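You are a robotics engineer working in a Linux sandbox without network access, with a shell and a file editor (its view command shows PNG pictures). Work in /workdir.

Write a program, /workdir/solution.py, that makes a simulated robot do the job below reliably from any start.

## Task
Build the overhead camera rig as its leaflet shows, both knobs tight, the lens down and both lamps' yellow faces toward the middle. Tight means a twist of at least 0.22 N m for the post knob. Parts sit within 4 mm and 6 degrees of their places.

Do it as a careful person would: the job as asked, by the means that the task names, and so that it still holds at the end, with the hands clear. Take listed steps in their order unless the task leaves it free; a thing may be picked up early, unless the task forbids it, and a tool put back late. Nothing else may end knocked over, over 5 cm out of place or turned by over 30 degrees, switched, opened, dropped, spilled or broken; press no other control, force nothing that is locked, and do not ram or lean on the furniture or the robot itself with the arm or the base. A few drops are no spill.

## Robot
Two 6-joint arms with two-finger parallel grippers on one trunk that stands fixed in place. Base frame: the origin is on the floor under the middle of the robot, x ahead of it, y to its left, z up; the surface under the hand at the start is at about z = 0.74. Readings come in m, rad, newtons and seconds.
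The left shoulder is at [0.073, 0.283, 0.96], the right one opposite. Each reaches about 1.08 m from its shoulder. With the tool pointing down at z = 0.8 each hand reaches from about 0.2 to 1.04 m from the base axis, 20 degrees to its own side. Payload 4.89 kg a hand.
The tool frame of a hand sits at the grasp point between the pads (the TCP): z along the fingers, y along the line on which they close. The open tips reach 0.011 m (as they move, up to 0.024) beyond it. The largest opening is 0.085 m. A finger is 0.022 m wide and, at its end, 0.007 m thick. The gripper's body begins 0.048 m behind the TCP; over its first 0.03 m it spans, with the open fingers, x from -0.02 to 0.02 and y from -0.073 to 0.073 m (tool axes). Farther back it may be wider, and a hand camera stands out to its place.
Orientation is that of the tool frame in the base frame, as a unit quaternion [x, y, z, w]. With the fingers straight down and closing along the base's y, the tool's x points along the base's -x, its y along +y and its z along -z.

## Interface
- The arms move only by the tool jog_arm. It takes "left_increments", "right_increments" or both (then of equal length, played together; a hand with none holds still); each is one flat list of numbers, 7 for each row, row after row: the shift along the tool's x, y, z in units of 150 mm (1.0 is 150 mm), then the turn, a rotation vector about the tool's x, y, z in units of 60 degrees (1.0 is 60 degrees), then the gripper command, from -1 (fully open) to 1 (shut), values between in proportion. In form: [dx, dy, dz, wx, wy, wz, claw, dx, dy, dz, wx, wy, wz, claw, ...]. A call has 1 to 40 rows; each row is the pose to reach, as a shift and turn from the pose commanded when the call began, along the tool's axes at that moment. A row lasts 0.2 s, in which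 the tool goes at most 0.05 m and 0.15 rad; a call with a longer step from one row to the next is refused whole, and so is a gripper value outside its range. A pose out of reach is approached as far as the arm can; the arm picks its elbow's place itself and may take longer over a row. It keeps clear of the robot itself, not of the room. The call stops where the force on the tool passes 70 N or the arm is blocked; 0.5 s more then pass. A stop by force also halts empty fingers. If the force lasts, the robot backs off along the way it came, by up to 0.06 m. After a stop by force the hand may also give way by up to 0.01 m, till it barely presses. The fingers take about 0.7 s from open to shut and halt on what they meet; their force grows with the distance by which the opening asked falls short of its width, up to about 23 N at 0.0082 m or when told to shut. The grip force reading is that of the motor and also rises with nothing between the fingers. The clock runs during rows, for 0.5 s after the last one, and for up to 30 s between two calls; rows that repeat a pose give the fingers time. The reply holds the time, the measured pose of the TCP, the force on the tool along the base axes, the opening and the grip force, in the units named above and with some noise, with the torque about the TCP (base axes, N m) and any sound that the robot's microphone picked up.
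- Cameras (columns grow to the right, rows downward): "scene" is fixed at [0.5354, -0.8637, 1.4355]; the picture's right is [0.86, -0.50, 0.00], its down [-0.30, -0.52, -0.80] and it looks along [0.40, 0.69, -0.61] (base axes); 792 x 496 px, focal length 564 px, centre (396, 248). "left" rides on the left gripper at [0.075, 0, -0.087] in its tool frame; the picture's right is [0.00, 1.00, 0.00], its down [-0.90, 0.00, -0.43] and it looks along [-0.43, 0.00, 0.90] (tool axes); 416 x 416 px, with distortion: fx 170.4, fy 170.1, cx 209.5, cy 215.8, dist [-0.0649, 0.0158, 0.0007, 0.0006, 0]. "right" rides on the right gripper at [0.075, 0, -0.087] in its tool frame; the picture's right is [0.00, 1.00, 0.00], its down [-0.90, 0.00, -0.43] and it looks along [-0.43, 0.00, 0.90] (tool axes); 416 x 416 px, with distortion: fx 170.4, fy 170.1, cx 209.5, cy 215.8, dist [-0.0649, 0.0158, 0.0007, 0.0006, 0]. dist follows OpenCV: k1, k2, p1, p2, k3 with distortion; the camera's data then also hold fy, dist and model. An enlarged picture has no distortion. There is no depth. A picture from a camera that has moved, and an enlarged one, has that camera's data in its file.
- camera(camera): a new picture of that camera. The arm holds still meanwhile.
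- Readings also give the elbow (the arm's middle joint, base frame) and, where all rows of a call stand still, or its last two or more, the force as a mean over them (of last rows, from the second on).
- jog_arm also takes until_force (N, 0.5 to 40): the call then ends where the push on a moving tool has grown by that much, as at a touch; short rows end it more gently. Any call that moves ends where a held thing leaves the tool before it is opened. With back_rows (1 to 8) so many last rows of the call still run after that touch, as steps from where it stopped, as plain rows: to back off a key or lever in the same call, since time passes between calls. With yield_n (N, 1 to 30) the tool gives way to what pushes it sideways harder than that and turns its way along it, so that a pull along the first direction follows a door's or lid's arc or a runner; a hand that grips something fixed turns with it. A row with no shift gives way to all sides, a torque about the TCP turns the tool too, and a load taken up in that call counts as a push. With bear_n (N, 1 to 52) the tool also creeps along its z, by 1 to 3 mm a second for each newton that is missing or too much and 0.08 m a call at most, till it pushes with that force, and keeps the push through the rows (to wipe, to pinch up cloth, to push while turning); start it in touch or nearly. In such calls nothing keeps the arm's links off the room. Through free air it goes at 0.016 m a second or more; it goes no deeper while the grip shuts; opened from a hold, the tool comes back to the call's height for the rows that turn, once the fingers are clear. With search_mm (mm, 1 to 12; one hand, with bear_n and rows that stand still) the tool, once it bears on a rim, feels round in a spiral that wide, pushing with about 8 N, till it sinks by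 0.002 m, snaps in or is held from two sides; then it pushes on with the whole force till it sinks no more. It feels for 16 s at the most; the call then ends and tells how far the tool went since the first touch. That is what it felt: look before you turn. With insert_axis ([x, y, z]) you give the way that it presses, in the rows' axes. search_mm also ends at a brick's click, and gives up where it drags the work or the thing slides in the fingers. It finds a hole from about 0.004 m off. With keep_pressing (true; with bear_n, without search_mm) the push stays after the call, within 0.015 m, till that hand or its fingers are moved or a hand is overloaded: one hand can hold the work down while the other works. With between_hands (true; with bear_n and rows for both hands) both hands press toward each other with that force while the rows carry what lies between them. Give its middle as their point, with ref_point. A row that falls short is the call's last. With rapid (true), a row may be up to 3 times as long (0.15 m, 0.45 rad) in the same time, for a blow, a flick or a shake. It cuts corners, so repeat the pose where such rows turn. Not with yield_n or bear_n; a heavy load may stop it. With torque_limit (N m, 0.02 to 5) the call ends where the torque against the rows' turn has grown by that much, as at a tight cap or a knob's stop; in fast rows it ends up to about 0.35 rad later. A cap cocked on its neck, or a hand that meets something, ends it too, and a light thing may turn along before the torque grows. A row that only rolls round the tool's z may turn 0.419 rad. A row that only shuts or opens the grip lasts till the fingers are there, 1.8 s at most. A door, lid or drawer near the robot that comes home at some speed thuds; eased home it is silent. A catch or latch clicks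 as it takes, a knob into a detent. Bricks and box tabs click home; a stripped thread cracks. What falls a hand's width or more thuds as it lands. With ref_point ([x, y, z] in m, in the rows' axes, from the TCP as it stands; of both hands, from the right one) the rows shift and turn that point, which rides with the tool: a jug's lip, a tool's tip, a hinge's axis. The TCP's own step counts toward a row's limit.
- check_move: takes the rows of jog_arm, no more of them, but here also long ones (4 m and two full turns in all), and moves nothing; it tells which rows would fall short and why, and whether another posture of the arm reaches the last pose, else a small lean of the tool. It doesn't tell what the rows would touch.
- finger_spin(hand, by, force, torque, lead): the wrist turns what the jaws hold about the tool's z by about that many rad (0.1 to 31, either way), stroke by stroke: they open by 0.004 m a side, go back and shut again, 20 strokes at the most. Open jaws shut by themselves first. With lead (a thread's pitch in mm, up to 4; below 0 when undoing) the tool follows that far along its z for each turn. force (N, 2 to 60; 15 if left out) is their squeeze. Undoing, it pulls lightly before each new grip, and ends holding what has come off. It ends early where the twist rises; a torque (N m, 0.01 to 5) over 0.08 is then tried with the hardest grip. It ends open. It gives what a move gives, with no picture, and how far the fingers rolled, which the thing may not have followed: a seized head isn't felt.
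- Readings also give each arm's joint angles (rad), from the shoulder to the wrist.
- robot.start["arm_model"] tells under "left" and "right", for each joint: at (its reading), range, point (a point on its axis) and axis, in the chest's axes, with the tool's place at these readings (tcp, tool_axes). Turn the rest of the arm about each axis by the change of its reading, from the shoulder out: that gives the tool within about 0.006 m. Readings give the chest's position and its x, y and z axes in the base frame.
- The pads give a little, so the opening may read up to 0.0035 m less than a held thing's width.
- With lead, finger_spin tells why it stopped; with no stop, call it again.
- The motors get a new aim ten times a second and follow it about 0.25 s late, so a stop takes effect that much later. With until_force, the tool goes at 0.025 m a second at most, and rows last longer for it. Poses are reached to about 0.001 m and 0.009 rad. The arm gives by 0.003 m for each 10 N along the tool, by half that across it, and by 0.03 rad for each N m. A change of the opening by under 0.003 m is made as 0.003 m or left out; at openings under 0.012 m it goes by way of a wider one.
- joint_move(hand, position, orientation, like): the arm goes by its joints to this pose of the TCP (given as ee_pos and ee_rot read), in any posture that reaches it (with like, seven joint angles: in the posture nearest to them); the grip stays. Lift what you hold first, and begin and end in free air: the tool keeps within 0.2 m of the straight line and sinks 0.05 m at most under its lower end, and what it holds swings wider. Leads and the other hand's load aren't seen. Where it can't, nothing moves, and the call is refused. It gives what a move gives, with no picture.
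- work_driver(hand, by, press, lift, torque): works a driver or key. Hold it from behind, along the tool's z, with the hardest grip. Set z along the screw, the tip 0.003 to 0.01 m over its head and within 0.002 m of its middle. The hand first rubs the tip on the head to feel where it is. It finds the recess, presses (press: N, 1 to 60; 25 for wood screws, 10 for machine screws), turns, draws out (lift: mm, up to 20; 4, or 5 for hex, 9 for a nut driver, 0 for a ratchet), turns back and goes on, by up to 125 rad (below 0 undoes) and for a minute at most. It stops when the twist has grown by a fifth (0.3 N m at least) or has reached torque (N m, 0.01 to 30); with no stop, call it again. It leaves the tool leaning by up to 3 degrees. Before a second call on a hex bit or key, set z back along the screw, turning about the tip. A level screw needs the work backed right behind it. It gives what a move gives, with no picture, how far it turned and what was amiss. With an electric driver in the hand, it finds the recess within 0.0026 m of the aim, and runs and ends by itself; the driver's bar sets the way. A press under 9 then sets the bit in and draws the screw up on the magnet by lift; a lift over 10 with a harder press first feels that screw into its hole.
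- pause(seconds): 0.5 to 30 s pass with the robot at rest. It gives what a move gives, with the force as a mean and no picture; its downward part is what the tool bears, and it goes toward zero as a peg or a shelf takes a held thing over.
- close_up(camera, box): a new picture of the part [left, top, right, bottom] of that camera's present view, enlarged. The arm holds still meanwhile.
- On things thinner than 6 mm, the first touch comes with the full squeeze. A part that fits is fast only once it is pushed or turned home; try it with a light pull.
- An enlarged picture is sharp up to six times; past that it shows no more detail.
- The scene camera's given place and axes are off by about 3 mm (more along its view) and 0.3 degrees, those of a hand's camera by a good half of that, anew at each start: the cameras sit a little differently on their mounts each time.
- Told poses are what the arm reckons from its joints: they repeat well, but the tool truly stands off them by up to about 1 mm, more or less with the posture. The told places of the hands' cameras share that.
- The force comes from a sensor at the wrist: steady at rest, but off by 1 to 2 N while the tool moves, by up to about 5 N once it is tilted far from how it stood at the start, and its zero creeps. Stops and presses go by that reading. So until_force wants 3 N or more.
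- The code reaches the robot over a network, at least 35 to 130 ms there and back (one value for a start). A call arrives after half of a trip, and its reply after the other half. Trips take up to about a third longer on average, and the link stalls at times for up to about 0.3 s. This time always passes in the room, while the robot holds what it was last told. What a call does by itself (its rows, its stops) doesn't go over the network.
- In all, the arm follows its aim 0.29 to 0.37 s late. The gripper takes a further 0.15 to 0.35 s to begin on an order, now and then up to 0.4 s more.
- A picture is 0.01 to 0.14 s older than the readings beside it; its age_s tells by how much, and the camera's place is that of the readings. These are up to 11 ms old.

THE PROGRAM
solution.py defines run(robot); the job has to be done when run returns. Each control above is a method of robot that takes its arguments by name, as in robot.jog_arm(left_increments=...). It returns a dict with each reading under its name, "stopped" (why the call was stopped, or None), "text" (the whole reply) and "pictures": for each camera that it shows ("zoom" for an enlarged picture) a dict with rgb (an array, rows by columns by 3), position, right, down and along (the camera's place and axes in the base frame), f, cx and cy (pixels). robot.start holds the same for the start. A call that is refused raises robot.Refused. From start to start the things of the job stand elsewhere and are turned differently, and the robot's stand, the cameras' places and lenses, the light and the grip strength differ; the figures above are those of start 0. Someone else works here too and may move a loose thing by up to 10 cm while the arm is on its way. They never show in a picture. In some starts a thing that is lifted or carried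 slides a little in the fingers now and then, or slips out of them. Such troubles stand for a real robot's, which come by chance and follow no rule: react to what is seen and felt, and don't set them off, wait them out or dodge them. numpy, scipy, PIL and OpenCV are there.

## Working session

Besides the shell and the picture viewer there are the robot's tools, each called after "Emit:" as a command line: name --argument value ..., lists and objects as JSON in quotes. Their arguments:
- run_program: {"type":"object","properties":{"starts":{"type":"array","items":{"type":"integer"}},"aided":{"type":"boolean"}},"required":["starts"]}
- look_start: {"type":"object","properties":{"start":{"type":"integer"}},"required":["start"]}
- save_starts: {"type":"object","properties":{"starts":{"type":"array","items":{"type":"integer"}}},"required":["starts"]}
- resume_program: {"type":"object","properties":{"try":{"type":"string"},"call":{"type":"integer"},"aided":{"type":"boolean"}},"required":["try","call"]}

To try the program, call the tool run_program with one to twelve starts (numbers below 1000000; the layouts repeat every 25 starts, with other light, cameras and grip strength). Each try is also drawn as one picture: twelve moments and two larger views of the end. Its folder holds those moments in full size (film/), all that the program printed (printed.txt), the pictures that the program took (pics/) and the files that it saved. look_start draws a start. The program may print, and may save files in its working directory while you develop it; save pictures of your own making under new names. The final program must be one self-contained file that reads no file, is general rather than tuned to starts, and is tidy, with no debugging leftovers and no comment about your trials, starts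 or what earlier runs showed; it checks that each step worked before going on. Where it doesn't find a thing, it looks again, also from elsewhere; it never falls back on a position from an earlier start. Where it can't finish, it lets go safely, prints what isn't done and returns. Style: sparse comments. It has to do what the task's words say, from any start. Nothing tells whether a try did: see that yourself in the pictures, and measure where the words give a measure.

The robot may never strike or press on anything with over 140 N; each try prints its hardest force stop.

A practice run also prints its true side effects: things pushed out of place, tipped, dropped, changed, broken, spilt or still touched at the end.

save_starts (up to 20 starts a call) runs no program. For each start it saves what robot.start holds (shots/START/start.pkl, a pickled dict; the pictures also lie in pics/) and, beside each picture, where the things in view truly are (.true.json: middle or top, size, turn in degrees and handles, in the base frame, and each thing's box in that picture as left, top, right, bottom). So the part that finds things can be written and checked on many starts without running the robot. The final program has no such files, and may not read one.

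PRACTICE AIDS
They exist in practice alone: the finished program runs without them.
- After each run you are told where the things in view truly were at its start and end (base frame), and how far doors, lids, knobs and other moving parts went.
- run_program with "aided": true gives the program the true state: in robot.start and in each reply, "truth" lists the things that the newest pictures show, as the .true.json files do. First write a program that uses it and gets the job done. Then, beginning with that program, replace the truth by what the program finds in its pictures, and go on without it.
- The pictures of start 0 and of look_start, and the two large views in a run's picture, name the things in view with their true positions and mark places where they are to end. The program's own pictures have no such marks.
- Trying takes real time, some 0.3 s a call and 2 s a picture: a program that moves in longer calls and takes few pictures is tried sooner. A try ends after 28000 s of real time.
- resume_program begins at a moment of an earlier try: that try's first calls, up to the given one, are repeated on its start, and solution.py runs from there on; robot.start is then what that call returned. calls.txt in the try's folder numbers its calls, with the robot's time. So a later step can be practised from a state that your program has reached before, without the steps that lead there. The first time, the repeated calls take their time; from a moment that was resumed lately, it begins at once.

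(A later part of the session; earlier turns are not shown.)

```bash
cd /workdir; sed -n 40,115p src/60_layout.py; cat src/70_hands.py
```

```text
    lamps = [seat("lamp", base, side * 105, -35, 12, -side * 90) for side in (-1, 1)]
    for lamp in lamps:
        seat("hood", lamp, 0, 0, 52)
    posts = [seat("post", base, side * 150, 20, 12) for side in (-1, 1)]
    bar = seat("bar", base, 0, 20, 182)
    bar.studs = posts
    for post in posts:
        seat("knob", post, 0, 0, 180)
    seat("camera", seat("cradle", bar, 0, 0, 10), 0, 0, -14)
    seat("windscreen", seat("microphone", bar, 100, 0, 10), 0, 0, 40)
    return seats


SOCKETS = np.array([[-150, 20, 28], [150, 20, 28]]) * MM
SIDES = (1, -1)


def shoulder_distance(points):
    return np.min([norm((points - shoulder(side))[..., :2]) for side in SIDES], axis=0)


def is_upright(tools):
    return tools[..., 2, 2] < -0.999


def gap_between(part, others):
    balls = part.kind.shape.balls
    return gap_to_parts(apply(part.T, balls[:, :3]), balls[:, 3], others)


def gap_to_lane(part, lane):
    balls = part.kind.shape.balls
    local = np.abs(apply(inverse(lane), apply(part.T, balls[:, :3]))[..., :2])
    gaps = (norm(np.maximum(local - [0.17, 0.07], 0)) - balls[:, 3]).min(1)
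    return min(gaps[-1] - (6 * MM if part.kind.name == "bar" else 0), gaps.min() + 6 * MM)


@dataclass
class Staging:
    cost: float = np.inf
    carries: list = ()
    place: np.ndarray = None


class Layout:
    """What stands where, and plans that follow from that."""

    def __init__(self):
        self.table = Table()
        self.parts = []
        self.seats = leaflet()
        self.traces = {}
        self.lane = []

    @property
    def base(self):
        return self.seats[0].part

    @property
    def site(self):
        """Where the base is to stand: at the end of its lane while it has yet to slide along that."""
        return self.lane[-1] if len(self.lane) else self.base.T

    @property
    def rig(self):
        return [seat.part for seat in self.seats if seat.part]

    @property
    def loose(self):
        return [part for part in self.parts if part not in self.rig]

    @property
    def missing(self):
        return [kind for kind in KINDS.values() for _ in range(kind.count - sum(p.kind is kind for p in self.parts))]

    def seat_for(self, part):


# ---------------------------------------------------------------- looking closely, taking and putting

VIEW_OFFSETS = np.array(list(itertools.product((BACK, 0.075), (0, 0.03, 0.07), (0, -0.04, 0.04), (0.028, 0.014, 0))))
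SPIN, PITCH, TIGHT = 14.0, 1.25 * MM, 0.45
HOPS = np.vstack([np.zeros((1, 3)), circle(1.7, 0, n=6)[[0, 3, 1, 4, 2, 5]], circle(3.2, 0, n=10)]) * MM
SLIDES = np.vstack([np.zeros((1, 3)), *(circle(radius, 2, n=12) for radius in (8, 16, 28))]) * MM


class Lost(Trouble):
    def __init__(self, part):
        super().__init__(f"the {part.kind.name} is not where it was")
        self.part = part


def nearest_alike(kind, T, reference):
    copies = T @ kind.symmetries
    return copies[np.sum(copies[:, :3, :3] * reference[:3, :3], axis=(1, 2)).argmax()]


def apart(kind, A, B):
    """How far two poses of a part differ, in place and in angle."""
    A = nearest_alike(kind, A, B)
    angle = angle_between(A[:3, 2], B[:3, 2]) if kind.turns > 4 else norm(rotvec(A[:3, :3].T @ B[:3, :3]))
    return norm(apply(A, kind.middle) - apply(B, kind.middle)), angle


def sits_right(kind, T, home):
    shift = apply(T, kind.middle) - apply(home, kind.middle)
    return norm(shift[:2]) < 3 * MM and abs(shift[2]) < 4 * MM and apart(kind, T, home)[1] < 5 * DEG


def padded(points, margin):
    return np.vstack([points + margin * d for d in (X, Y, Z, -X, -Y, -Z)])


def outline_of(part):
    corners = part.kind.shape.corners
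    return apply(part.T, corners[::1 + len(corners) // 60])


class Hands:
    def __init__(self, robot):
        self.link = Link(robot)
        self.arms = {arm.side: arm for arm in (Arm(self.link, name) for name in HANDS)}
        self.layout = Layout()

    def space(self, arm):
        return Space(arm, self.layout.table, self.layout.besides(arm.load), self.arms[-arm.side])

    def go(self, arm, T):
        stopped = arm.play(Router(self.space(arm), arm.T, T).rows())
        if stopped and arm.load and "left the tool" in stopped:
            self.check_load(arm)
            stopped = arm.play(Router(self.space(arm), arm.T, T).rows())
        if stopped or norm(arm.T[:3, 3] - T[:3, 3]) > 0.01:
            raise Trouble(f"the {arm.name} arm did not arrive ({stopped})")

    def park(self, arm):
        T = pose(DOWN, (0.44, arm.side * 0.6, 1.06))
        if norm(arm.T[:3, 3] - T[:3, 3]) > 0.02:
            self.go(arm, T)

    def withdraw(self):
        for arm in self.arms.values():
            self.park(arm)

    def engage(self, side, opening):
        """The arm of that side, with the other one out of its way."""
        self.park(self.arms[-side])
        self.arms[side].jaws(opening)
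        return self.arms[side]

    def bodies_besides(self, *parts):
        holding = [(hand_shape(round(arm.width / MM)), arm.T) for arm in self.arms.values() if arm.load in parts]
        return [part.body for part in self.layout.parts if part not in parts] + holding

    def stereo(self, arm, tools, part, points, margin):
        """Two enlarged pictures of points on a part, from either side of a spot near one of the tool poses."""
        offsets = np.tile(VIEW_OFFSETS, (len(tools), 1))
        back, rise, along, aside = offsets.T[..., None]
        tools = np.repeat(tools, len(VIEW_OFFSETS), axis=0)
        tools = shifted(tools, Z * rise - tools[:, :3, 2] * back + tools[:, :3, 0] * along)
        pairs = np.stack([shifted(tools, side * tools[:, :3, 1] * aside) for side in SIDES], axis=1)
        costs = 5 * norm((tools @ arm.mount)[:, :3, 3] - points.mean(0)) - 30 * aside[:, 0] + 2 * np.abs(along[:, 0])
        costs[~self.space(arm).allows(pairs, 0.012).all(1)] = np.inf
        best, bodies = (np.inf, backed(np.stack([tools[0]] * 2), 0)), self.bodies_besides(part)
        for k in np.argsort(costs):
            if costs[k] >= best[0]:
                break
            hidden = 1 - np.mean([arm.sees(T, points, bodies) for T in pairs[k]])
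            best = min(best, (costs[k] + 1.5 * hidden + 9 * (hidden > 0.97), pairs[k]), key=lambda option: option[0])
        views = []
        for T in sorted(best[1], key=lambda T: norm(T[:3, 3] - arm.T[:3, 3])):
            self.go(arm, T)
            views.append(arm.look(padded(points, margin), margin=2))
        return views

    def measure_loose(self, arm, part, tool):
        """Measures a loose part anew from close by; tells whether it lay about as thought."""
        views = self.stereo(arm, [tool], part, outline_of(part), 12 * MM)
        level = abs(outline_of(part)[:, 2].min() - TABLE) < 5 * MM and not part.askew
        views = views if level else past_plate(views, self.layout.parts)
        found = fit_resting(part.kind, part.T, views, self.bodies_besides(part), 8 * MM, True, 3 * MM, 1e-4 if level else 0.1)
        seen = max(found, key=lambda other: other.score * (1 if apart(part.kind, other.T, part.T)[1] < 1 else 0.8))
        T = nearest_alike(part.kind, seen.T, part.T)
        note("  loose", part.kind.name, [round(other.score, 2) for other in found], step(flat(*part.middle), T, part.T))
        if seen.score < 0.2:
            raise Lost(part)
        shift, turn = apart(part.kind, T, part.T)
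        self.layout.move(part, T)
        return shift < 7 * MM and turn < 8 * DEG

    def measure_fixed(self, arm, part, tools, site, radius, doubt=False):
        """The pose of a part of the rig as this arm sees it round the site."""
        shape = part.kind.shape
        points = apply(part.T, shape.corners)
        points = points[norm(points - site) < radius]
        views = self.stereo(arm, tools, part, points[::1 + len(points) // 40], 8 * MM)
        tilt = MM / norm(shape.bounds[1] - part.kind.middle)
        frame = pose(None, site)
        turn = np.pi / 5 if part.kind.name == "knob" else 0.0
        fit = fit_edges(shape, part.T, views, frame, [4.5 * MM] * 3 + [0, 0, turn],
                        [3 * MM] * 3 + [tilt, tilt, 2 * tilt + turn], self.bodies_besides(part))
        note("  fixed", part.kind.name, round(fit.score, 2), fit.count, step(frame, fit.T, part.T), fit.sigma[:3] * 1000)
        if doubt:
            fit.T = right_way_round(part.kind, fit.T, views, self.bodies_besides(part))
        return fit

    def check_load(self, arm):
        """Makes sure that the load is still held, and follows it if it has slid; tells whether it has."""
        part = arm.load
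        kind, shape, (rock, spin) = part.kind, part.kind.shape, part.kind.play
        part.T = arm.T @ arm.held
        if not arm.holds:
            raise Trouble(f"the {kind.name} has left the fingers")
        view = arm.look(padded(outline_of(part), 6 * MM), margin=2)
        tool, rig = view.tool, [other.body for other in self.layout.rig]
        T, closing = tool @ arm.gripped, tool[:3, 1]
        across = unit(np.cross(closing, Z))
        frame = pose(np.stack([across, closing, np.cross(across, closing)], axis=1), apply(tool, Z * (tip(arm.width) - 8 * MM)))
        firm = refine_edges(shape, tool @ arm.held, [view], frame, [0.07 * MM] * 3 + [rock / 8, 0.001, spin / 8], rig, T)
        spans, loose = [6 * MM, 0, 6 * MM, 0, 6 * DEG, spin * (spin > 0.1)], [4 * MM, 0.5 * MM, 4 * MM, rock, 0.1, spin]
        sunk = fit_edges(shape, T, [view], frame, [0, *spans[1:]], [0.3 * MM, 0.3 * MM, MM, rock, 0.012, spin], rig)
        fit = fit_edges(shape, T, [view], frame, spans, loose, rig)
        if fit.score < 0.42:
            view = arm.look(padded(outline_of(Part(kind, T)), 0.035), margin=2)
            wide = fit_edges(shape, shifted(T, -Z * 0.01), [view], frame, [0.028, 0, 0.028, 0, 0.6, 0],
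                             [0.03, 0.5 * MM, 0.03, rock, 0.5, spin])
            view = arm.look(padded(outline_of(Part(kind, wide.T)), 6 * MM), margin=2)
            wide = refine_edges(shape, wide.T, [view], frame, loose)
            note("  wide", round(wide.score, 2), wide.count, arm.pinches(shape, wide.T), step(frame, wide.T, T))
            if arm.pinches(shape, wide.T) and wide.count > 0.4 * fit.count and wide.score > fit.score + 0.04:
                fit = wide
        best = max((firm, 1.0), (sunk, 0.84), (fit, 0.75), key=lambda option: option[0].score * option[1])[0]
        slid = best is not firm
        note("  load", "" if not slid else "SUNK" if best is sunk else "SLID", [round(f.score, 2) for f in (firm, sunk, fit)], step(frame, best.T, T), arm.width)
        if max(fit.score, firm.score) < min(0.35, 0.65 * arm.clearest):
            raise Trouble(f"the {kind.name} does not show in the fingers")
        part.T, arm.held, arm.clearest = best.T, inverse(tool) @ best.T, max(arm.clearest, best.score)
        if slid:
            arm.gripped = arm.held
        return slid

    def close_in(self, arm, part, goal):
        self.go(arm, backed(goal))
        view = arm.look(padded(outline_of(part), 8 * MM))
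        last = refine_edges(part.kind.shape, part.T, [view], pose(None, goal[:3, 3]), [MM] * 3 + [0.005] * 3, self.bodies_besides(part))
        note("  last", round(last.score, 2), last.count)
        if last.count > 30 and last.score < 0.2:
            raise Lost(part)
        start = backed(goal, 0.028)
        stopped = arm.glide(start, step=0.005, until_force=8)
        if not stopped:
            arm.settle(start)
            stopped = arm.glide(shifted(arm.T, goal[:3, 3] - arm.T[:3, 3]), step=0.004, until_force=6)
        if stopped:
            arm.glide(backed(goal))
            raise Trouble("the fingers met something")

    def seize(self, arm, part, grip, width):
        self.close_in(arm, part, part.T @ grip)
        arm.grip(max(0.0, width - part.kind.squash * MM))
        note("  grip", arm.name, arm.width, width, untwist(inverse(part.T @ grip) @ arm.T) * 1000)
        if not -0.2 * width - 3 * MM < arm.width - width < 3 * MM:
            raise Trouble(f"the fingers did not get the {part.kind.name}")
        arm.load, arm.grip_width, arm.clearest = part, arm.width, 0.42
        arm.held = arm.gripped = twist(untwist(inverse(arm.T) @ part.T @ grip) * [1, 0, 1, 0, 1, 0]) @ inverse(grip)

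    def take(self, arm, part, carry):
        """Lifts a part; tells if instead it lay so differently that a new plan is needed."""
        grip = inverse(part.T) @ carry.take
        if not self.measure_loose(arm, part, carry.take):
            return False
        self.seize(arm, part, grip, carry.width)
        self.lift(arm)
        self.check_load(arm)
        return True

    def lift(self, arm):
        """Lifts the load, after drawing it out from under any loose part that overhangs it."""
        stops = [share * SLIDES for share in (0, 0.5, 1)] + [SLIDES + Z * share * LIFT for share in (0.3, 0.6, 1)]
        q, spare = solve_joints(arm.side, shifted(np.tile(arm.T, (len(stops), len(SLIDES), 1, 1)), stops))
        gaps = gap_to_parts(*arm_balls(arm.side, q, arm.balls), [part for part in self.layout.loose if part is not arm.load])
        slide = SLIDES[np.argmax(np.minimum(gaps.min(0), 3 * MM) - 0.08 * norm(SLIDES) + np.minimum(spare.min(0) + 6 * MM, 0))]
        if slide.any():
            note("  DRAWN OUT", slide * 1000, gaps[:, 0] * 1000)
            arm.glide(shifted(arm.T, slide), step=0.003, until_force=8)
        arm.glide(shifted(arm.T, Z * LIFT), step=0.008)

    def hand_over(self, giver, tool, carry):
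        """Passes the load to the other hand, with the giver's tool at that pose."""
        part, taker = giver.load, self.arms[carry.side]
        grip = inverse(tool @ giver.gripped) @ carry.take
        self.go(giver, tool)
        self.check_load(giver)
        taker.jaws(carry.take_opening)
        fit = self.measure_fixed(taker, part, [carry.take], part.middle, 0.07)
        if fit.score < 0.2:
            raise Trouble(f"the other hand does not see the {part.kind.name}")
        part.T = nearest_alike(part.kind, fit.T, part.T)
        self.seize(taker, part, grip, carry.width)
        self.let_go(giver, giver.width + SLACKS[1], 2 * BACK)
        self.park(giver)
        self.check_load(taker)

    def way_to_put(self, arm, T, rise, support=None):
        """The cost, the part's pose and the opening for putting the load at a pose with the hold it has."""
        kind, parts = arm.load.kind, self.layout.besides(arm.load)
        copies = T @ kind.symmetries
        supports = [part for part in parts if support and part.kind is support]
        costs, openings = tool_access(arm.side, copies @ inverse(arm.held), np.full(len(copies), arm.width), rise,
                                      self.layout.table, parts, supports, lenience=1.4 * MM)
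        return costs.min(), copies[costs.argmin()], openings[costs.argmin()]

    def bring(self, arm, T, height, support=None):
        """Carries the load to that height over a pose, high at first in case it has slid."""
        for _ in range(5):
            cost, T, opening = self.way_to_put(arm, T, height, support)
            if not np.isfinite(cost):
                break
            tools = np.array([shifted(T, Z * (height + extra)) @ inverse(arm.held) for extra in (0.035, 0.02, 0.008, 0)])
            allowed = self.space(arm).allows(tools, 0.0)
            self.go(arm, tools[allowed.argmax() if allowed.any() else -1])
            if self.check_load(arm):
                continue
            stopped = arm.glide(tools[-1], step=0.005, until_force=6)
            if not self.check_load(arm) and not stopped:
                return T, opening
        raise Trouble(f"the {arm.load.kind.name} cannot be put as it is held")

    def lower(self, arm, by, force):
        return arm.glide(shifted(arm.T, -Z * by), step=0.0013, hold=0, until_force=force)

    def let_go(self, arm, opening, back=BACK):
        arm.jaws(opening)
        arm.load = None
        arm.glide(backed(arm.T, back), step=0.01)

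    def set_down(self, arm, place):
        part = arm.load
        over, opening = self.bring(arm, shifted(place, Z * SAG), 5 * MM)
        self.lower(arm, 16 * MM, 4)
        note("  set down", (arm.T @ arm.held)[2, 3] - place[2, 3], arm.force)
        tool = arm.T
        self.let_go(arm, opening)
        part.T, part.askew = shifted(over, -Z * SAG), False
        self.measure_loose(arm, part, tool)

    def set_aside(self, arm):
        """Lays the load on a free place, whichever way the hold allows."""
        part = arm.load
        arm.glide(shifted(arm.T, Z * (part.kind.depth * MM + HOVER)), step=0.004, until_force=12)
        self.check_load(arm)
        for rest in part.kind.rests:
            for _, place in itertools.islice(self.layout.free_places(part, part.T, self.layout.besides(part), rest), 40):
                if self.way_to_put(arm, shifted(place, Z * SAG), LIFT)[0] < 1.5:
                    return self.set_down(arm, place)
        raise Trouble(f"there is no place for the {part.kind.name}")

    def drop_off(self, arm):
        """Lowers a load of unknown pose over a free place till it touches, and lets go."""
        part = arm.load
        for _, place in itertools.islice(self.layout.free_places(part, part.T, self.layout.besides(part), part.kind.rests[0]), 40):
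            T = pose(arm.T[:3, :3], apply(place, part.kind.middle) * [1, 1, 0] + Z * (TABLE + 0.15))
            if self.space(arm).allows(np.array([T, shifted(T, -Z * 0.06)]), 0.01).all():
                self.go(arm, T)
                break
        for _ in range(4):
            if arm.glide(shifted(arm.T, -Z * 0.06), step=0.002, hold=0, until_force=5):
                break
        self.layout.forget(part)
        self.let_go(arm, min(OPEN, arm.width + SLACKS[0]))

    def hook(self, arm, touch, choice):
        """Hangs a corner of the tilted hood over the lamp's top and swings the rest of it down from there."""
        corners = rectangle(25, 13, 0) * MM
        corner = corners[np.argsort(norm(apply(touch, corners) - shoulder(arm.side)))[choice % 4]]
        out = np.sign(corner)

        def tool(tilt, aside, height):
            swing = pose(rot(np.cross(Z, out * [6.5, 12, 0]) * DEG * tilt), corner + (out * aside + Z * height) * MM)
            return touch @ swing @ pose(None, -corner) @ inverse(arm.held)
        stops = [shifted(arm.T, Z * 5 * MM), tool(1, 3.3, 5), tool(1, 3.3, -3.3), tool(1, -3, -3.3), tool(0, -3, -4), tool(0, 0, -8)]
        arm.glide(stops[0], step=0.005)
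        if arm.play([T for A, B in zip(stops, stops[1:]) for T in [*line(A, B, 0.003), B, B]], until_force=10):
            arm.glide(shifted(arm.T, Z * 0.012), step=0.005)
            arm.glide(stops[0], step=0.005)

    def insert(self, arm, home):
        """Lowers the load into its seat; where it meets the rim, it feels for the hole and tries round about."""
        kind = arm.load.kind
        depth, seated = kind.depth * MM, kind.proud * MM + 2.2 * MM

        def height():
            return (arm.T @ arm.held)[2, 3] - home[2, 3]

        ahead = arm.T[:3, 0] - arm.T[:3, 2] * np.sign(arm.T[2, 0])
        for tried, hop in enumerate(apply(flat(0, 0, 0, np.arctan2(ahead[1], ahead[0])), HOPS)):
            entry = shifted(home, hop + Z * (depth + 5 * MM)) @ inverse(arm.held)
            arm.glide(entry, step=0.005)
            arm.settle(entry, arm.held[:3, 3])
            off = step(home, arm.T @ arm.held, home)
            stopped = self.lower(arm, depth + 11 * MM, 4 if kind.gentle else 7)
            note("  probe", hop[:2] * 1000, off, "->", round(height() * 1000, 1), bool(stopped))
            if kind.name == "hood" and abs(height() - depth) < 4 * MM:
                self.hook(arm, shifted(home, hop / 2 + Z * (height() + 0.5 * MM)), tried)
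                note("  hook", round(height() * 1000, 1))
            begun = seated < height() < depth - 4 * MM
            if kind.feel and (begun or (seated < height() < depth + 3 * MM and not hop.any())):
                arm.play([arm.T] * 2, bear_n=20, search_mm=4, insert_axis=(-arm.T[2, :3]).tolist())
                note("  search", step(home, arm.T @ arm.held, home))
                stopped = None
            elif begun:
                stopped = self.lower(arm, height() + 9 * MM, 7 if kind.gentle else 20)
                note("  push", round(height() * 1000, 1), bool(stopped))
            if not stopped or not arm.holds:
                self.check_load(arm)
            if height() < -4 * MM:
                raise Trouble(f"the {kind.name} did not meet its seat")
            if height() < seated:
                return
            arm.glide(shifted(arm.T, Z * (depth + 5 * MM - height())), step=0.005)
            self.check_load(arm)
        raise Trouble(f"the {kind.name} does not go into its seat")

    def tighten(self, arm, home, proud):
        """Spins the knob down its stud, with the hand set right over it again after each few turns."""
        top = arm.T[2, 3] - home[2, 3] - proud
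        arm.load = None
        for spins in range(1, 8):
            reply = self.link.call("finger_spin", hand=arm.name, by=SPIN, force=15, torque=TIGHT, lead=PITCH / MM)
            arm.claw = 1 - 2 * arm.width / OPEN
            note("  spin", (arm.T[:3, 3] - home[:3, 3]) * 1000, reply["fingers rolled"], reply["stopped"])
            if reply["stopped"]:
                return "torque" in reply["stopped"]
            left = max(0.0, proud - spins * SPIN / (2 * np.pi) * PITCH)
            arm.glide(flat(*(home[:3, 3] + Z * (top + left)), yaw_of(arm.T @ pose(DOWN))) @ pose(DOWN), step=0.004)
        return False
```

```bash
cd /workdir; cat src/80_job.py; cat src/50_arm.py
```

```text
# ---------------------------------------------------------------- the job

SURVEY_SPOTS = {1: ((0.56, 0.42), (0.79, 0.42), (0.77, 0.12), (0.56, 0.12)),
                -1: ((0.56, -0.48), (0.79, -0.48), (0.77, -0.18), (0.56, -0.18))}
SURVEY_CHANGES = ((0, 0, 0), (-0.03, 0.05, 20), (0.0, -0.05, -20))
TILES = ((4, 10, 212, 218), (204, 10, 412, 218), (4, 130, 212, 338), (204, 130, 412, 338))
TRIES = 6


class Job(Hands):
    def __init__(self, robot):
        super().__init__(robot)
        self.surveys = 0

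    def pictures_of_table(self, side):
        arm, views = self.engage(side, OPEN), []
        dx, dy, turn = SURVEY_CHANGES[self.surveys % len(SURVEY_CHANGES)]
        R = rot(turn * DEG * Z) @ rot(-15 * DEG * Y) @ DOWN
        for x, y in SURVEY_SPOTS[side]:
            self.go(arm, pose(R, np.array([x + dx, y + dy, 1.15]) - R @ arm.mount[:3, 3]))
            if arm.mount is arm.told_mount:
                arm.calibrate()
            views += [arm.picture(box) for box in TILES]
        if arm.wood is None:
            arm.wood = wood_tone(views)
        for view in views:
            view.wood = arm.wood
        return views

    def pictures_round(self, spot):
        spot = np.r_[spot[:2], TABLE + 0.02]
        arm, views = self.engage(min(SIDES, key=lambda side: norm(spot - shoulder(side))), OPEN), []
        for lean in ((0, -40), (30, -15), (0, 15), (-30, -15)):
            R = rot(np.r_[lean, 0] * DEG) @ DOWN
            tools = np.array([pose(R, spot - R @ (arm.mount[:3, 3] + Z * away)) for away in (0.26, 0.32, 0.38)])
            for T in tools[self.space(arm).allows(tools, 0.025)][:1]:
                self.go(arm, T)
                views.append(arm.look(padded(spot[None], 0.1)))
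        return views

    def review(self, views):
        """Follows the base if it has shifted, and forgets the loose parts that have gone from their places."""
        layout = self.layout
        if len(layout.rig) == 1:
            layout.seats[0].part = None
        for part in layout.loose + layout.rig[:1]:
            best = past_plate(views_of(part.kind, part.T, views), layout.besides(part))
            seen = fit_resting(part.kind, part.T, best, self.bodies_besides(part), flips=False)[0]
            if part is layout.base:
                note("base seen", round(seen.score, 2), step(part.T, seen.T, part.T))
                if seen.score > 0.3 and apart(part.kind, seen.T, part.T)[0] > 2.5 * MM:
                    layout.move(part, seen.T)
            elif seen.score < 0.3 and not part.askew:
                note("gone", part.kind.name, round(seen.score, 2))
                layout.forget(part)

    def look_at_seats(self, views):
        """Finds missing parts that stand on their seats."""
        layout = self.layout
        for seat in layout.seats[1:]:
            if seat.kind in layout.missing and not seat.part and seat.on.part:
                home = seat.on.part.T @ seat.T
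                fit = fit_edges(seat.kind.shape, home, views_of(seat.kind, home, views), home, [5 * MM] * 3 + [0] * 3,
                                [3 * MM, 3 * MM, 6 * MM, 0.03, 0.03, 0.1], self.bodies_besides())
                fill = colour_match(seat.kind, fit.T, views_of(seat.kind, home, views), self.bodies_besides())[0]
                note("at seat", seat.kind.name, round(fit.score, 2), fit.count, round(fill, 2))
                if fit.score > 0.45 and fill > 0.8:
                    layout.parts.append(Part(seat.kind, fit.T, askew=not sits_right(seat.kind, fit.T, home)))
                    seat.part = None if layout.parts[-1].askew else layout.parts[-1]

    def survey(self):
        layout = self.layout
        views = [view for side in SIDES for view in self.pictures_of_table(side)]
        self.surveys += 1
        again = self.surveys > 1
        if not again:
            layout.table.map_outline(views)
        self.review(views)
        if layout.missing:
            found = detect(views, layout.table, layout.missing, layout.parts, again)
            if again:
                note("rough", [(part.kind.name, round(part.score, 2), part.middle * 1000, part.T[2, :3]) for part in found])
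                sure = [part.kind for part in found if part.score > 0.4]
                spots = [spot for kind, spot in layout.traces.items() if layout.missing.count(kind) > sure.count(kind)]
                for spot in spots + [part.middle for part in found]:
                    views += self.pictures_round(spot)
                found = detect(views, layout.table, layout.missing, layout.parts, again)
            layout.parts += found
            note("found", [(part.kind.name, round(part.score, 2), part.middle * 1000, part.T[2, :3]) for part in found] if again else len(found))
            self.look_at_seats(views)
        layout.table.map_clutter(views, layout.parts)
        if not bases_among(layout.parts):
            raise Trouble("the base is not found")
        layout.seats[0].part = bases_among(layout.parts)[0]

    def stage(self, part, staging):
        """Sets a part down at another place on the table, or else a neighbour that is in the way."""
        if not staging.carries:
            part, staging = self.layout.clearing(part)
            note("CLEAR", part.kind.name)
        if not staging.carries:
            raise Trouble(f"the {part.kind.name} cannot be taken as it lies")
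        first, last = staging.carries[0], staging.carries[-1]
        arm = self.engage(first.side, first.take_opening)
        if not self.take(arm, part, first):
            return False
        if last is not first:
            note("PASS", part.kind.name)
            self.hand_over(arm, first.put, last)
        self.set_down(self.arms[last.side], staging.place)
        return True

    def drag(self, goal, hands):
        layout = self.layout
        for slack in np.linspace(1, 2.5, 6):
            shift, turn = apart(layout.base.kind, layout.base.T, goal)
            if shift < 5 * MM * slack and turn < 1.5 * DEG * slack:
                return
            way, holds = layout.drag(goal, hands)
            grips = {self.arms[side]: inverse(way[0]) @ tools[0] for side, (tools, _) in holds.items()}
            self.withdraw()
            for arm, grip in grips.items():
                arm.jaws(holds[arm.side][1].min())
                tool = layout.base.T @ grip
                fit = self.measure_fixed(arm, layout.base, [tool], tool[:3, 3], 0.1)
                if fit.score < 0.25:
                    raise Lost(layout.base)
                self.close_in(arm, layout.base, fit.T @ grip)
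                arm.grip()
                if abs(arm.width - 30.8 * MM) > 3 * MM:
                    raise Trouble("the fingers did not get the socket")
            start = layout.base.T
            count = int(max(norm(apply(way[-1], SOCKETS) - apply(start, SOCKETS))) / 0.006) + 1
            poses = between(start, way[-1], np.minimum(np.arange(1, count + 3) / count, 1))
            stopped = self.link.play({arm: list(poses @ inverse(start) @ arm.T) for arm in grips})
            note("  dragged", stopped, [arm.force for arm in grips])
            layout.move(layout.base, way[-1])
            for arm in grips:
                arm.jaws(holds[arm.side][1].min())
            views = []
            for arm in grips:
                arm.glide(backed(arm.T), step=0.01)
                views.append(arm.look(padded(outline_of(layout.base), 0.01)))
            seen = fit_resting(layout.base.kind, layout.base.T, views, self.bodies_besides(layout.base), 8 * MM, False)[0]
            note("  base", round(seen.score, 2), seen.T[:3, 3] * 1000, yaw_of(seen.T) / DEG)
            layout.move(layout.base, seen.T)
        raise Trouble("the base does not come to its place")

    def place_base(self):
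        layout, awkward = self.layout, []
        for _ in range(12):
            pulled, layout.lane, blockers = layout.base_way(awkward)
            if not blockers:
                break
            part = blockers[0]
            staging = layout.staging(part, layout.seat_for(part))
            note("BLOCKER", part.kind.name, staging.cost)
            if staging.carries or part in awkward:
                self.stage(part, staging)
            else:
                awkward.append(part)
        else:
            raise Trouble("the base's way does not come clear")
        self.drag(pulled, 1)
        self.drag(layout.site, 2)
        layout.lane = []
        layout.order_twins()

    def lift_leaners(self):
        """Lays down the parts that lie on others before their turn, and looks for what they may have hidden."""
        layout = self.layout
        due = next((seat.kind for seat in layout.seats if not seat.done), None) if len(layout.rig) > 1 else None
        for part in layout.loose:
            if part.askew and part.kind is not due:
                staging = layout.staging(part, layout.seat_for(part))
                note("LEANER", part.kind.name, staging.cost)
                if staging.carries:
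                    self.stage(part, staging)
                    if layout.missing:
                        self.survey()

    def fetch_far_parts(self):
        """Brings forward what the rig would shut in."""
        layout = self.layout
        for part in layout.loose:
            seat = layout.seat_for(part)
            for _ in range(3):
                if not layout.shut_in(part, seat):
                    break
                moved, staging = part, layout.staging(part, seat)
                if not staging.carries:
                    moved, staging = layout.clearing(part)
                note("FETCH", moved.kind.name + "?" * (not staging.carries), staging.cost)
                if not staging.carries or (self.stage(moved, staging) and moved is part):
                    break

    def find_seat(self, arm, seat, tool):
        """Where a part has to end, as the arm that brings it sees the place."""
        home = seat.on.part.T @ seat.T
        mouth = home[:3, 3] + Z * seat.kind.depth * MM
        anchors = [(stud.part, apply(stud.part.T, Z * 192 * MM), 0.03) for stud in seat.studs]
        anchors = anchors or [(seat.on.part, mouth, 0.09 if seat.kind.name == "dish" else max(0.04, norm(seat.kind.shape.bounds[1, :2]) + 0.012))]
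        found = []
        for part, site, radius in anchors:
            tools = [shifted(tool, (site - mouth) * share) for share in ((0, 0.4, 0.8, 1.2) if seat.studs else (0,))]
            fit = self.measure_fixed(arm, part, tools, site, radius)
            if fit.score < 0.25:
                raise Trouble(f"the {part.kind.name} is not where it was")
            found.append(apply(fit.T @ inverse(part.T), site))
        along = found[1] - found[0] if seat.studs else (fit.T @ seat.T)[:3, 0]
        return flat(*(np.mean(found, axis=0) - Z * seat.kind.depth * MM), np.arctan2(along[1], along[0]))

    def mount(self, seat, part, carry):
        kind = part.kind
        arm = self.engage(carry.side, carry.take_opening)
        home = self.find_seat(arm, seat, carry.put)
        if not self.take(arm, part, carry):
            return
        turned, opening = self.bring(arm, home, kind.depth * MM + 6 * MM, seat.on.kind)
        self.insert(arm, turned)
        tool = arm.T
        seat.tight = kind.name == "knob" and self.tighten(arm, turned, kind.proud * MM)
        self.let_go(arm, opening)
        part.T, part.askew = home, False
        fit = self.measure_fixed(arm, part, [tool], part.middle, 0.2, doubt=True)
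        note("  VERIFY", kind.name, round(fit.score, 2), (apply(fit.T, kind.middle) - part.middle) * 1000, round(apart(kind, fit.T, home)[1] / DEG, 1))
        if fit.score < 0.22:
            raise Lost(part)
        part.T, part.askew = fit.T, not sits_right(kind, fit.T, home)
        if part.askew:
            raise Trouble(f"the {kind.name} does not sit right")
        seat.part = part

    def retighten(self, seat):
        """Turns a knob that is on its stud already."""
        layout, knob = self.layout, seat.part
        puts = layout.puts(seat, [part for part in layout.rig if part is not knob], layout.loose)
        side = min(SIDES, key=lambda side: puts[side].costs.min())
        best = puts[side].costs.argmin()
        arm, tool = self.engage(side, puts[side].openings[best]), puts[side].tools[best]
        knob.T = self.measure_fixed(arm, knob, [tool], knob.middle, 0.2).T
        self.close_in(arm, knob, shifted(tool, knob.T[:3, 3] - seat.nominal(layout.base.T)[:3, 3]))
        seat.tight = self.tighten(arm, knob.T, 0.0)
        self.let_go(arm, puts[side].openings[best])

    def assemble(self):
        layout = self.layout
        for kind in KINDS.values():
            if kind.name in ("dish", "post") and any(part.kind is kind for part in layout.loose):
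                self.fetch_far_parts()
            for _ in range(8):
                undone = [seat for seat in layout.seats if seat.kind is kind and not seat.done]
                if not undone:
                    break
                if undone[0].part:
                    self.retighten(undone[0])
                    continue
                if not any(part.kind is kind for part in layout.loose):
                    raise Trouble(f"the {kind.name} is not found")
                seat, part, carry = layout.pairing(kind)[0]
                staging = layout.staging(part, seat) if carry.cost > 2 else Staging()
                if np.isfinite(carry.cost) and carry.cost < staging.cost + 1:
                    note("MOUNT", kind.name, round(carry.cost, 2), carry.side, "lean", [round(angle_between(T[:3, 2], -Z) / DEG) for T in (carry.take, carry.put)], "t", self.link.readings["t"])
                    self.mount(seat, part, carry)
                else:
                    note("STAGE", kind.name, staging.cost)
                    self.stage(part, staging)
            else:
                raise Trouble(f"the {kind.name} does not get to its seat")

    def free_hands(self):
        for arm in sorted(self.arms.values(), key=lambda arm: arm.load is not None):
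            if arm.load and arm.holds:
                try:
                    self.park(self.arms[-arm.side])
                    self.set_aside(arm)
                except Trouble as trouble:
                    note("aside failed", trouble)
                    if arm.load and arm.holds:
                        self.drop_off(arm)
            if arm.load:
                self.layout.forget(arm.load)
                arm.load = None
            if arm.shut:
                arm.jaws(min(OPEN, arm.width + SLACKS[1]))
                arm.glide(backed(arm.T), step=0.005, until_force=10)

    def work(self):
        self.free_hands()
        self.survey()
        if self.layout.missing:
            self.survey()
        self.lift_leaners()
        if len(self.layout.rig) < 2:
            self.place_base()
        self.assemble()


def run(robot):
    job, failures = Job(robot), []
    while failures.count(len(job.layout.rig)) < TRIES:
        try:
            job.work()
            break
        except Exception as trouble:
            print("Trouble:", trouble)
            if not isinstance(trouble, Trouble): note(traceback.format_exc()[-900:])
            failures.append(len(job.layout.rig))
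            if isinstance(trouble, Lost) and trouble.part not in job.layout.rig[1:]:
                job.layout.forget(trouble.part)
    for last in (job.free_hands, job.withdraw):
        try:
            last()
        except Trouble as trouble:
            print("Trouble:", trouble)
    undone = [seat.kind.name for seat in job.layout.seats if not seat.done]
    print("Not done: " + ", ".join(undone) if undone else "The rig is built.")


# ---------------------------------------------------------------- driving an arm

class Trouble(Exception):
    """Something did not go as planned; a new look and a new try may mend it."""


def between(A, B, shares):
    shares = np.asarray(shares, float)[:, None]
    out = np.repeat(A[None], len(shares), axis=0)
    out[:, :3, :3] = A[:3, :3] @ rot(shares * rotvec(A[:3, :3].T @ B[:3, :3]))
    out[:, :3, 3] += shares * (B[:3, 3] - A[:3, 3])
    return out


def line(A, B, step):
    turn = norm(rotvec(A[:3, :3].T @ B[:3, :3]))
    count = int(max(norm(B[:3, 3] - A[:3, 3]) / step, turn / min(0.13, step * 8))) + 1
    return list(between(A, B, np.arange(1, count + 1) / count))


class Link:
    """The robot's controls, with its newest readings."""

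    def __init__(self, robot):
        self.robot = robot
        self.readings = robot.start

    def call(self, control, **arguments):
        try:
            reply = getattr(self.robot, control)(**arguments)
        except self.robot.Refused as refusal:
            raise Trouble(f"{control} was refused: {refusal}") from None
        if "t" in reply:
            self.readings = reply
        return reply

    def play(self, paths, **options):
        """Takes each arm through its tool poses and tells why it stopped early, if it did."""
        origins = {arm: arm.T for arm in paths}
        for first in range(0, len(next(iter(paths.values()))), 40):
            rows = {}
            for arm, path in paths.items():
                part = np.array(path[first:first + 40])
                steps = untwist(inverse(origins[arm]) @ part) / np.repeat([0.15, np.pi / 3], 3)
                rows[arm.name + "_increments"] = np.c_[steps, np.full(len(part), arm.claw)].ravel().tolist()
                origins[arm] = part[-1]
            stopped = self.call("jog_arm", **rows, **options)["stopped"]
            if stopped and "blocked" in stopped:
                raise Trouble(stopped)
            if stopped:
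                return stopped
        return None


class Arm:
    def __init__(self, link, name):
        self.link, self.name = link, name
        self.side = 1 if name == "left" else -1
        self.bias = np.eye(4)
        self.lens = View(link.readings["pictures"][name], name)
        self.mount = self.told_mount = inverse(self.T) @ self.lens.told
        self.wood = None
        self.claw = -1.0
        self.shut = False
        self.load = None
        self.held = self.gripped = None
        self.grip_width = self.clearest = 0.0

    def reading(self, what):
        return np.array(self.link.readings[f"{self.name}_{what}"], float)

    @property
    def reckoned(self):
        return pose(Rotation.from_quat(self.reading("ee_rot")).as_matrix(), self.reading("ee_pos"))

    @property
    def T(self):
        return self.reckoned @ self.bias

    @property
    def joints(self):
        return solve_joints(self.side, self.T)[0]

    @property
    def width(self):
        return float(self.reading("grip_width"))

    @property
    def force(self):
        return self.reading("ft_force")

    @property
    def holds(self):
        return self.width > 0.4 * self.grip_width

    @property
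    def balls(self):
        """Balls in the tool's frame that cover the gripper and its load."""
        balls = hand_balls(round(self.width / MM))
        if self.load is None:
            return balls
        own = self.load.kind.shape.balls
        return np.vstack([balls, np.c_[apply(self.held, own[:, :3]), own[:, 3]]])

    def play(self, path, **options):
        return self.link.play({self: path}, **options)

    def glide(self, T, step=0.015, hold=2, **options):
        return self.play(line(self.T, T, step) + [T] * hold, **options)

    def jaws(self, width):
        self.claw, self.shut = float(np.clip(1 - 2 * width / OPEN, -1, 1)), False
        self.play([self.T])
        self.play([self.T] * 2)

    def grip(self, width=0.0):
        self.jaws(width)
        self.shut = True

    def pinches(self, shape, T):
        """Whether both pads would touch a shape at that pose."""
        half, end = self.width / 2 / MM, tip(self.width) / MM
        pads = [patch((-8, 0, 8), [k * half], end - np.arange(0, 36, 4)) for k in (-1, 1)]
        return all(shape.distance(apply(inverse(T) @ self.T, pad)).min() < 2.5 * MM for pad in pads)

    def settle(self, goal, point=(0, 0, 0)):
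        """Trims the pose, in the steps that the arm can make, so that a point of the tool's frame comes right."""
        for _ in range(4):
            error = inverse(self.T) @ goal
            turn = rotvec(error[:3, :3])
            turn[np.abs(turn) < 0.0048] = 0
            shift = apply(error, point) - rot(turn) @ point
            shift[np.abs(shift) < 0.65 * MM] = 0
            if not (turn.any() or shift.any()):
                return
            self.glide(self.T @ pose(rot(turn), shift), step=0.008)

    def picture(self, box):
        reply = self.link.call("close_up", camera=self.name, box=[int(v) for v in box])
        view = View(reply["pictures"]["zoom"], self.name)
        view.tool = view.told @ inverse(self.told_mount)
        self.bias = inverse(self.reckoned) @ view.tool
        view.T = view.tool @ self.mount
        view.blinds = [(hand_shape(round(self.width / MM)), view.tool)]
        view.wood = self.wood
        return view

    def sees(self, tool, points, bodies):
        """Which of the points the camera would show with the tool at that pose."""
        self.lens.T = tool @ self.mount
        hidden = self.lens.hidden(points, [(hand_shape(round(self.width / MM)), tool), *bodies])
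        return self.lens.inside(self.lens.project(points), 8) & ~hidden

    def look(self, points, margin=10):
        """An enlarged picture of those of the points that the camera sees."""
        self.lens.T = self.T @ self.mount
        uv = self.lens.project(points)
        uv = uv[self.lens.inside(uv) & ((points - self.lens.eye) @ self.lens.T[:3, 2] > 0.02)]
        if not len(uv):
            raise Trouble("the place is out of the camera's view")
        size = np.clip(np.ptp(uv, axis=0).max() + 2 * margin, 72, self.lens.size.min() - 4)
        corner = np.clip((uv.min(0) + uv.max(0) - size) / 2, 2, self.lens.size - 2 - size)
        return self.picture([*corner, *(corner + size)])

    def calibrate(self):
        """Finds where the camera truly sits, from how it sees the open pads."""
        pads = pad_edges(round(self.width / MM, 1))
        view = self.look(apply(self.T, pads.points), margin=16)
        view.T, view.blinds = view.told, []
        fit = fit_edges(pads, self.T, [view], self.T, [7 * MM] * 3 + [0] * 3, [4 * MM] * 3 + [0.001] * 3)
        if fit.score > 0.45:
            self.mount = inverse(fit.T) @ view.told
```

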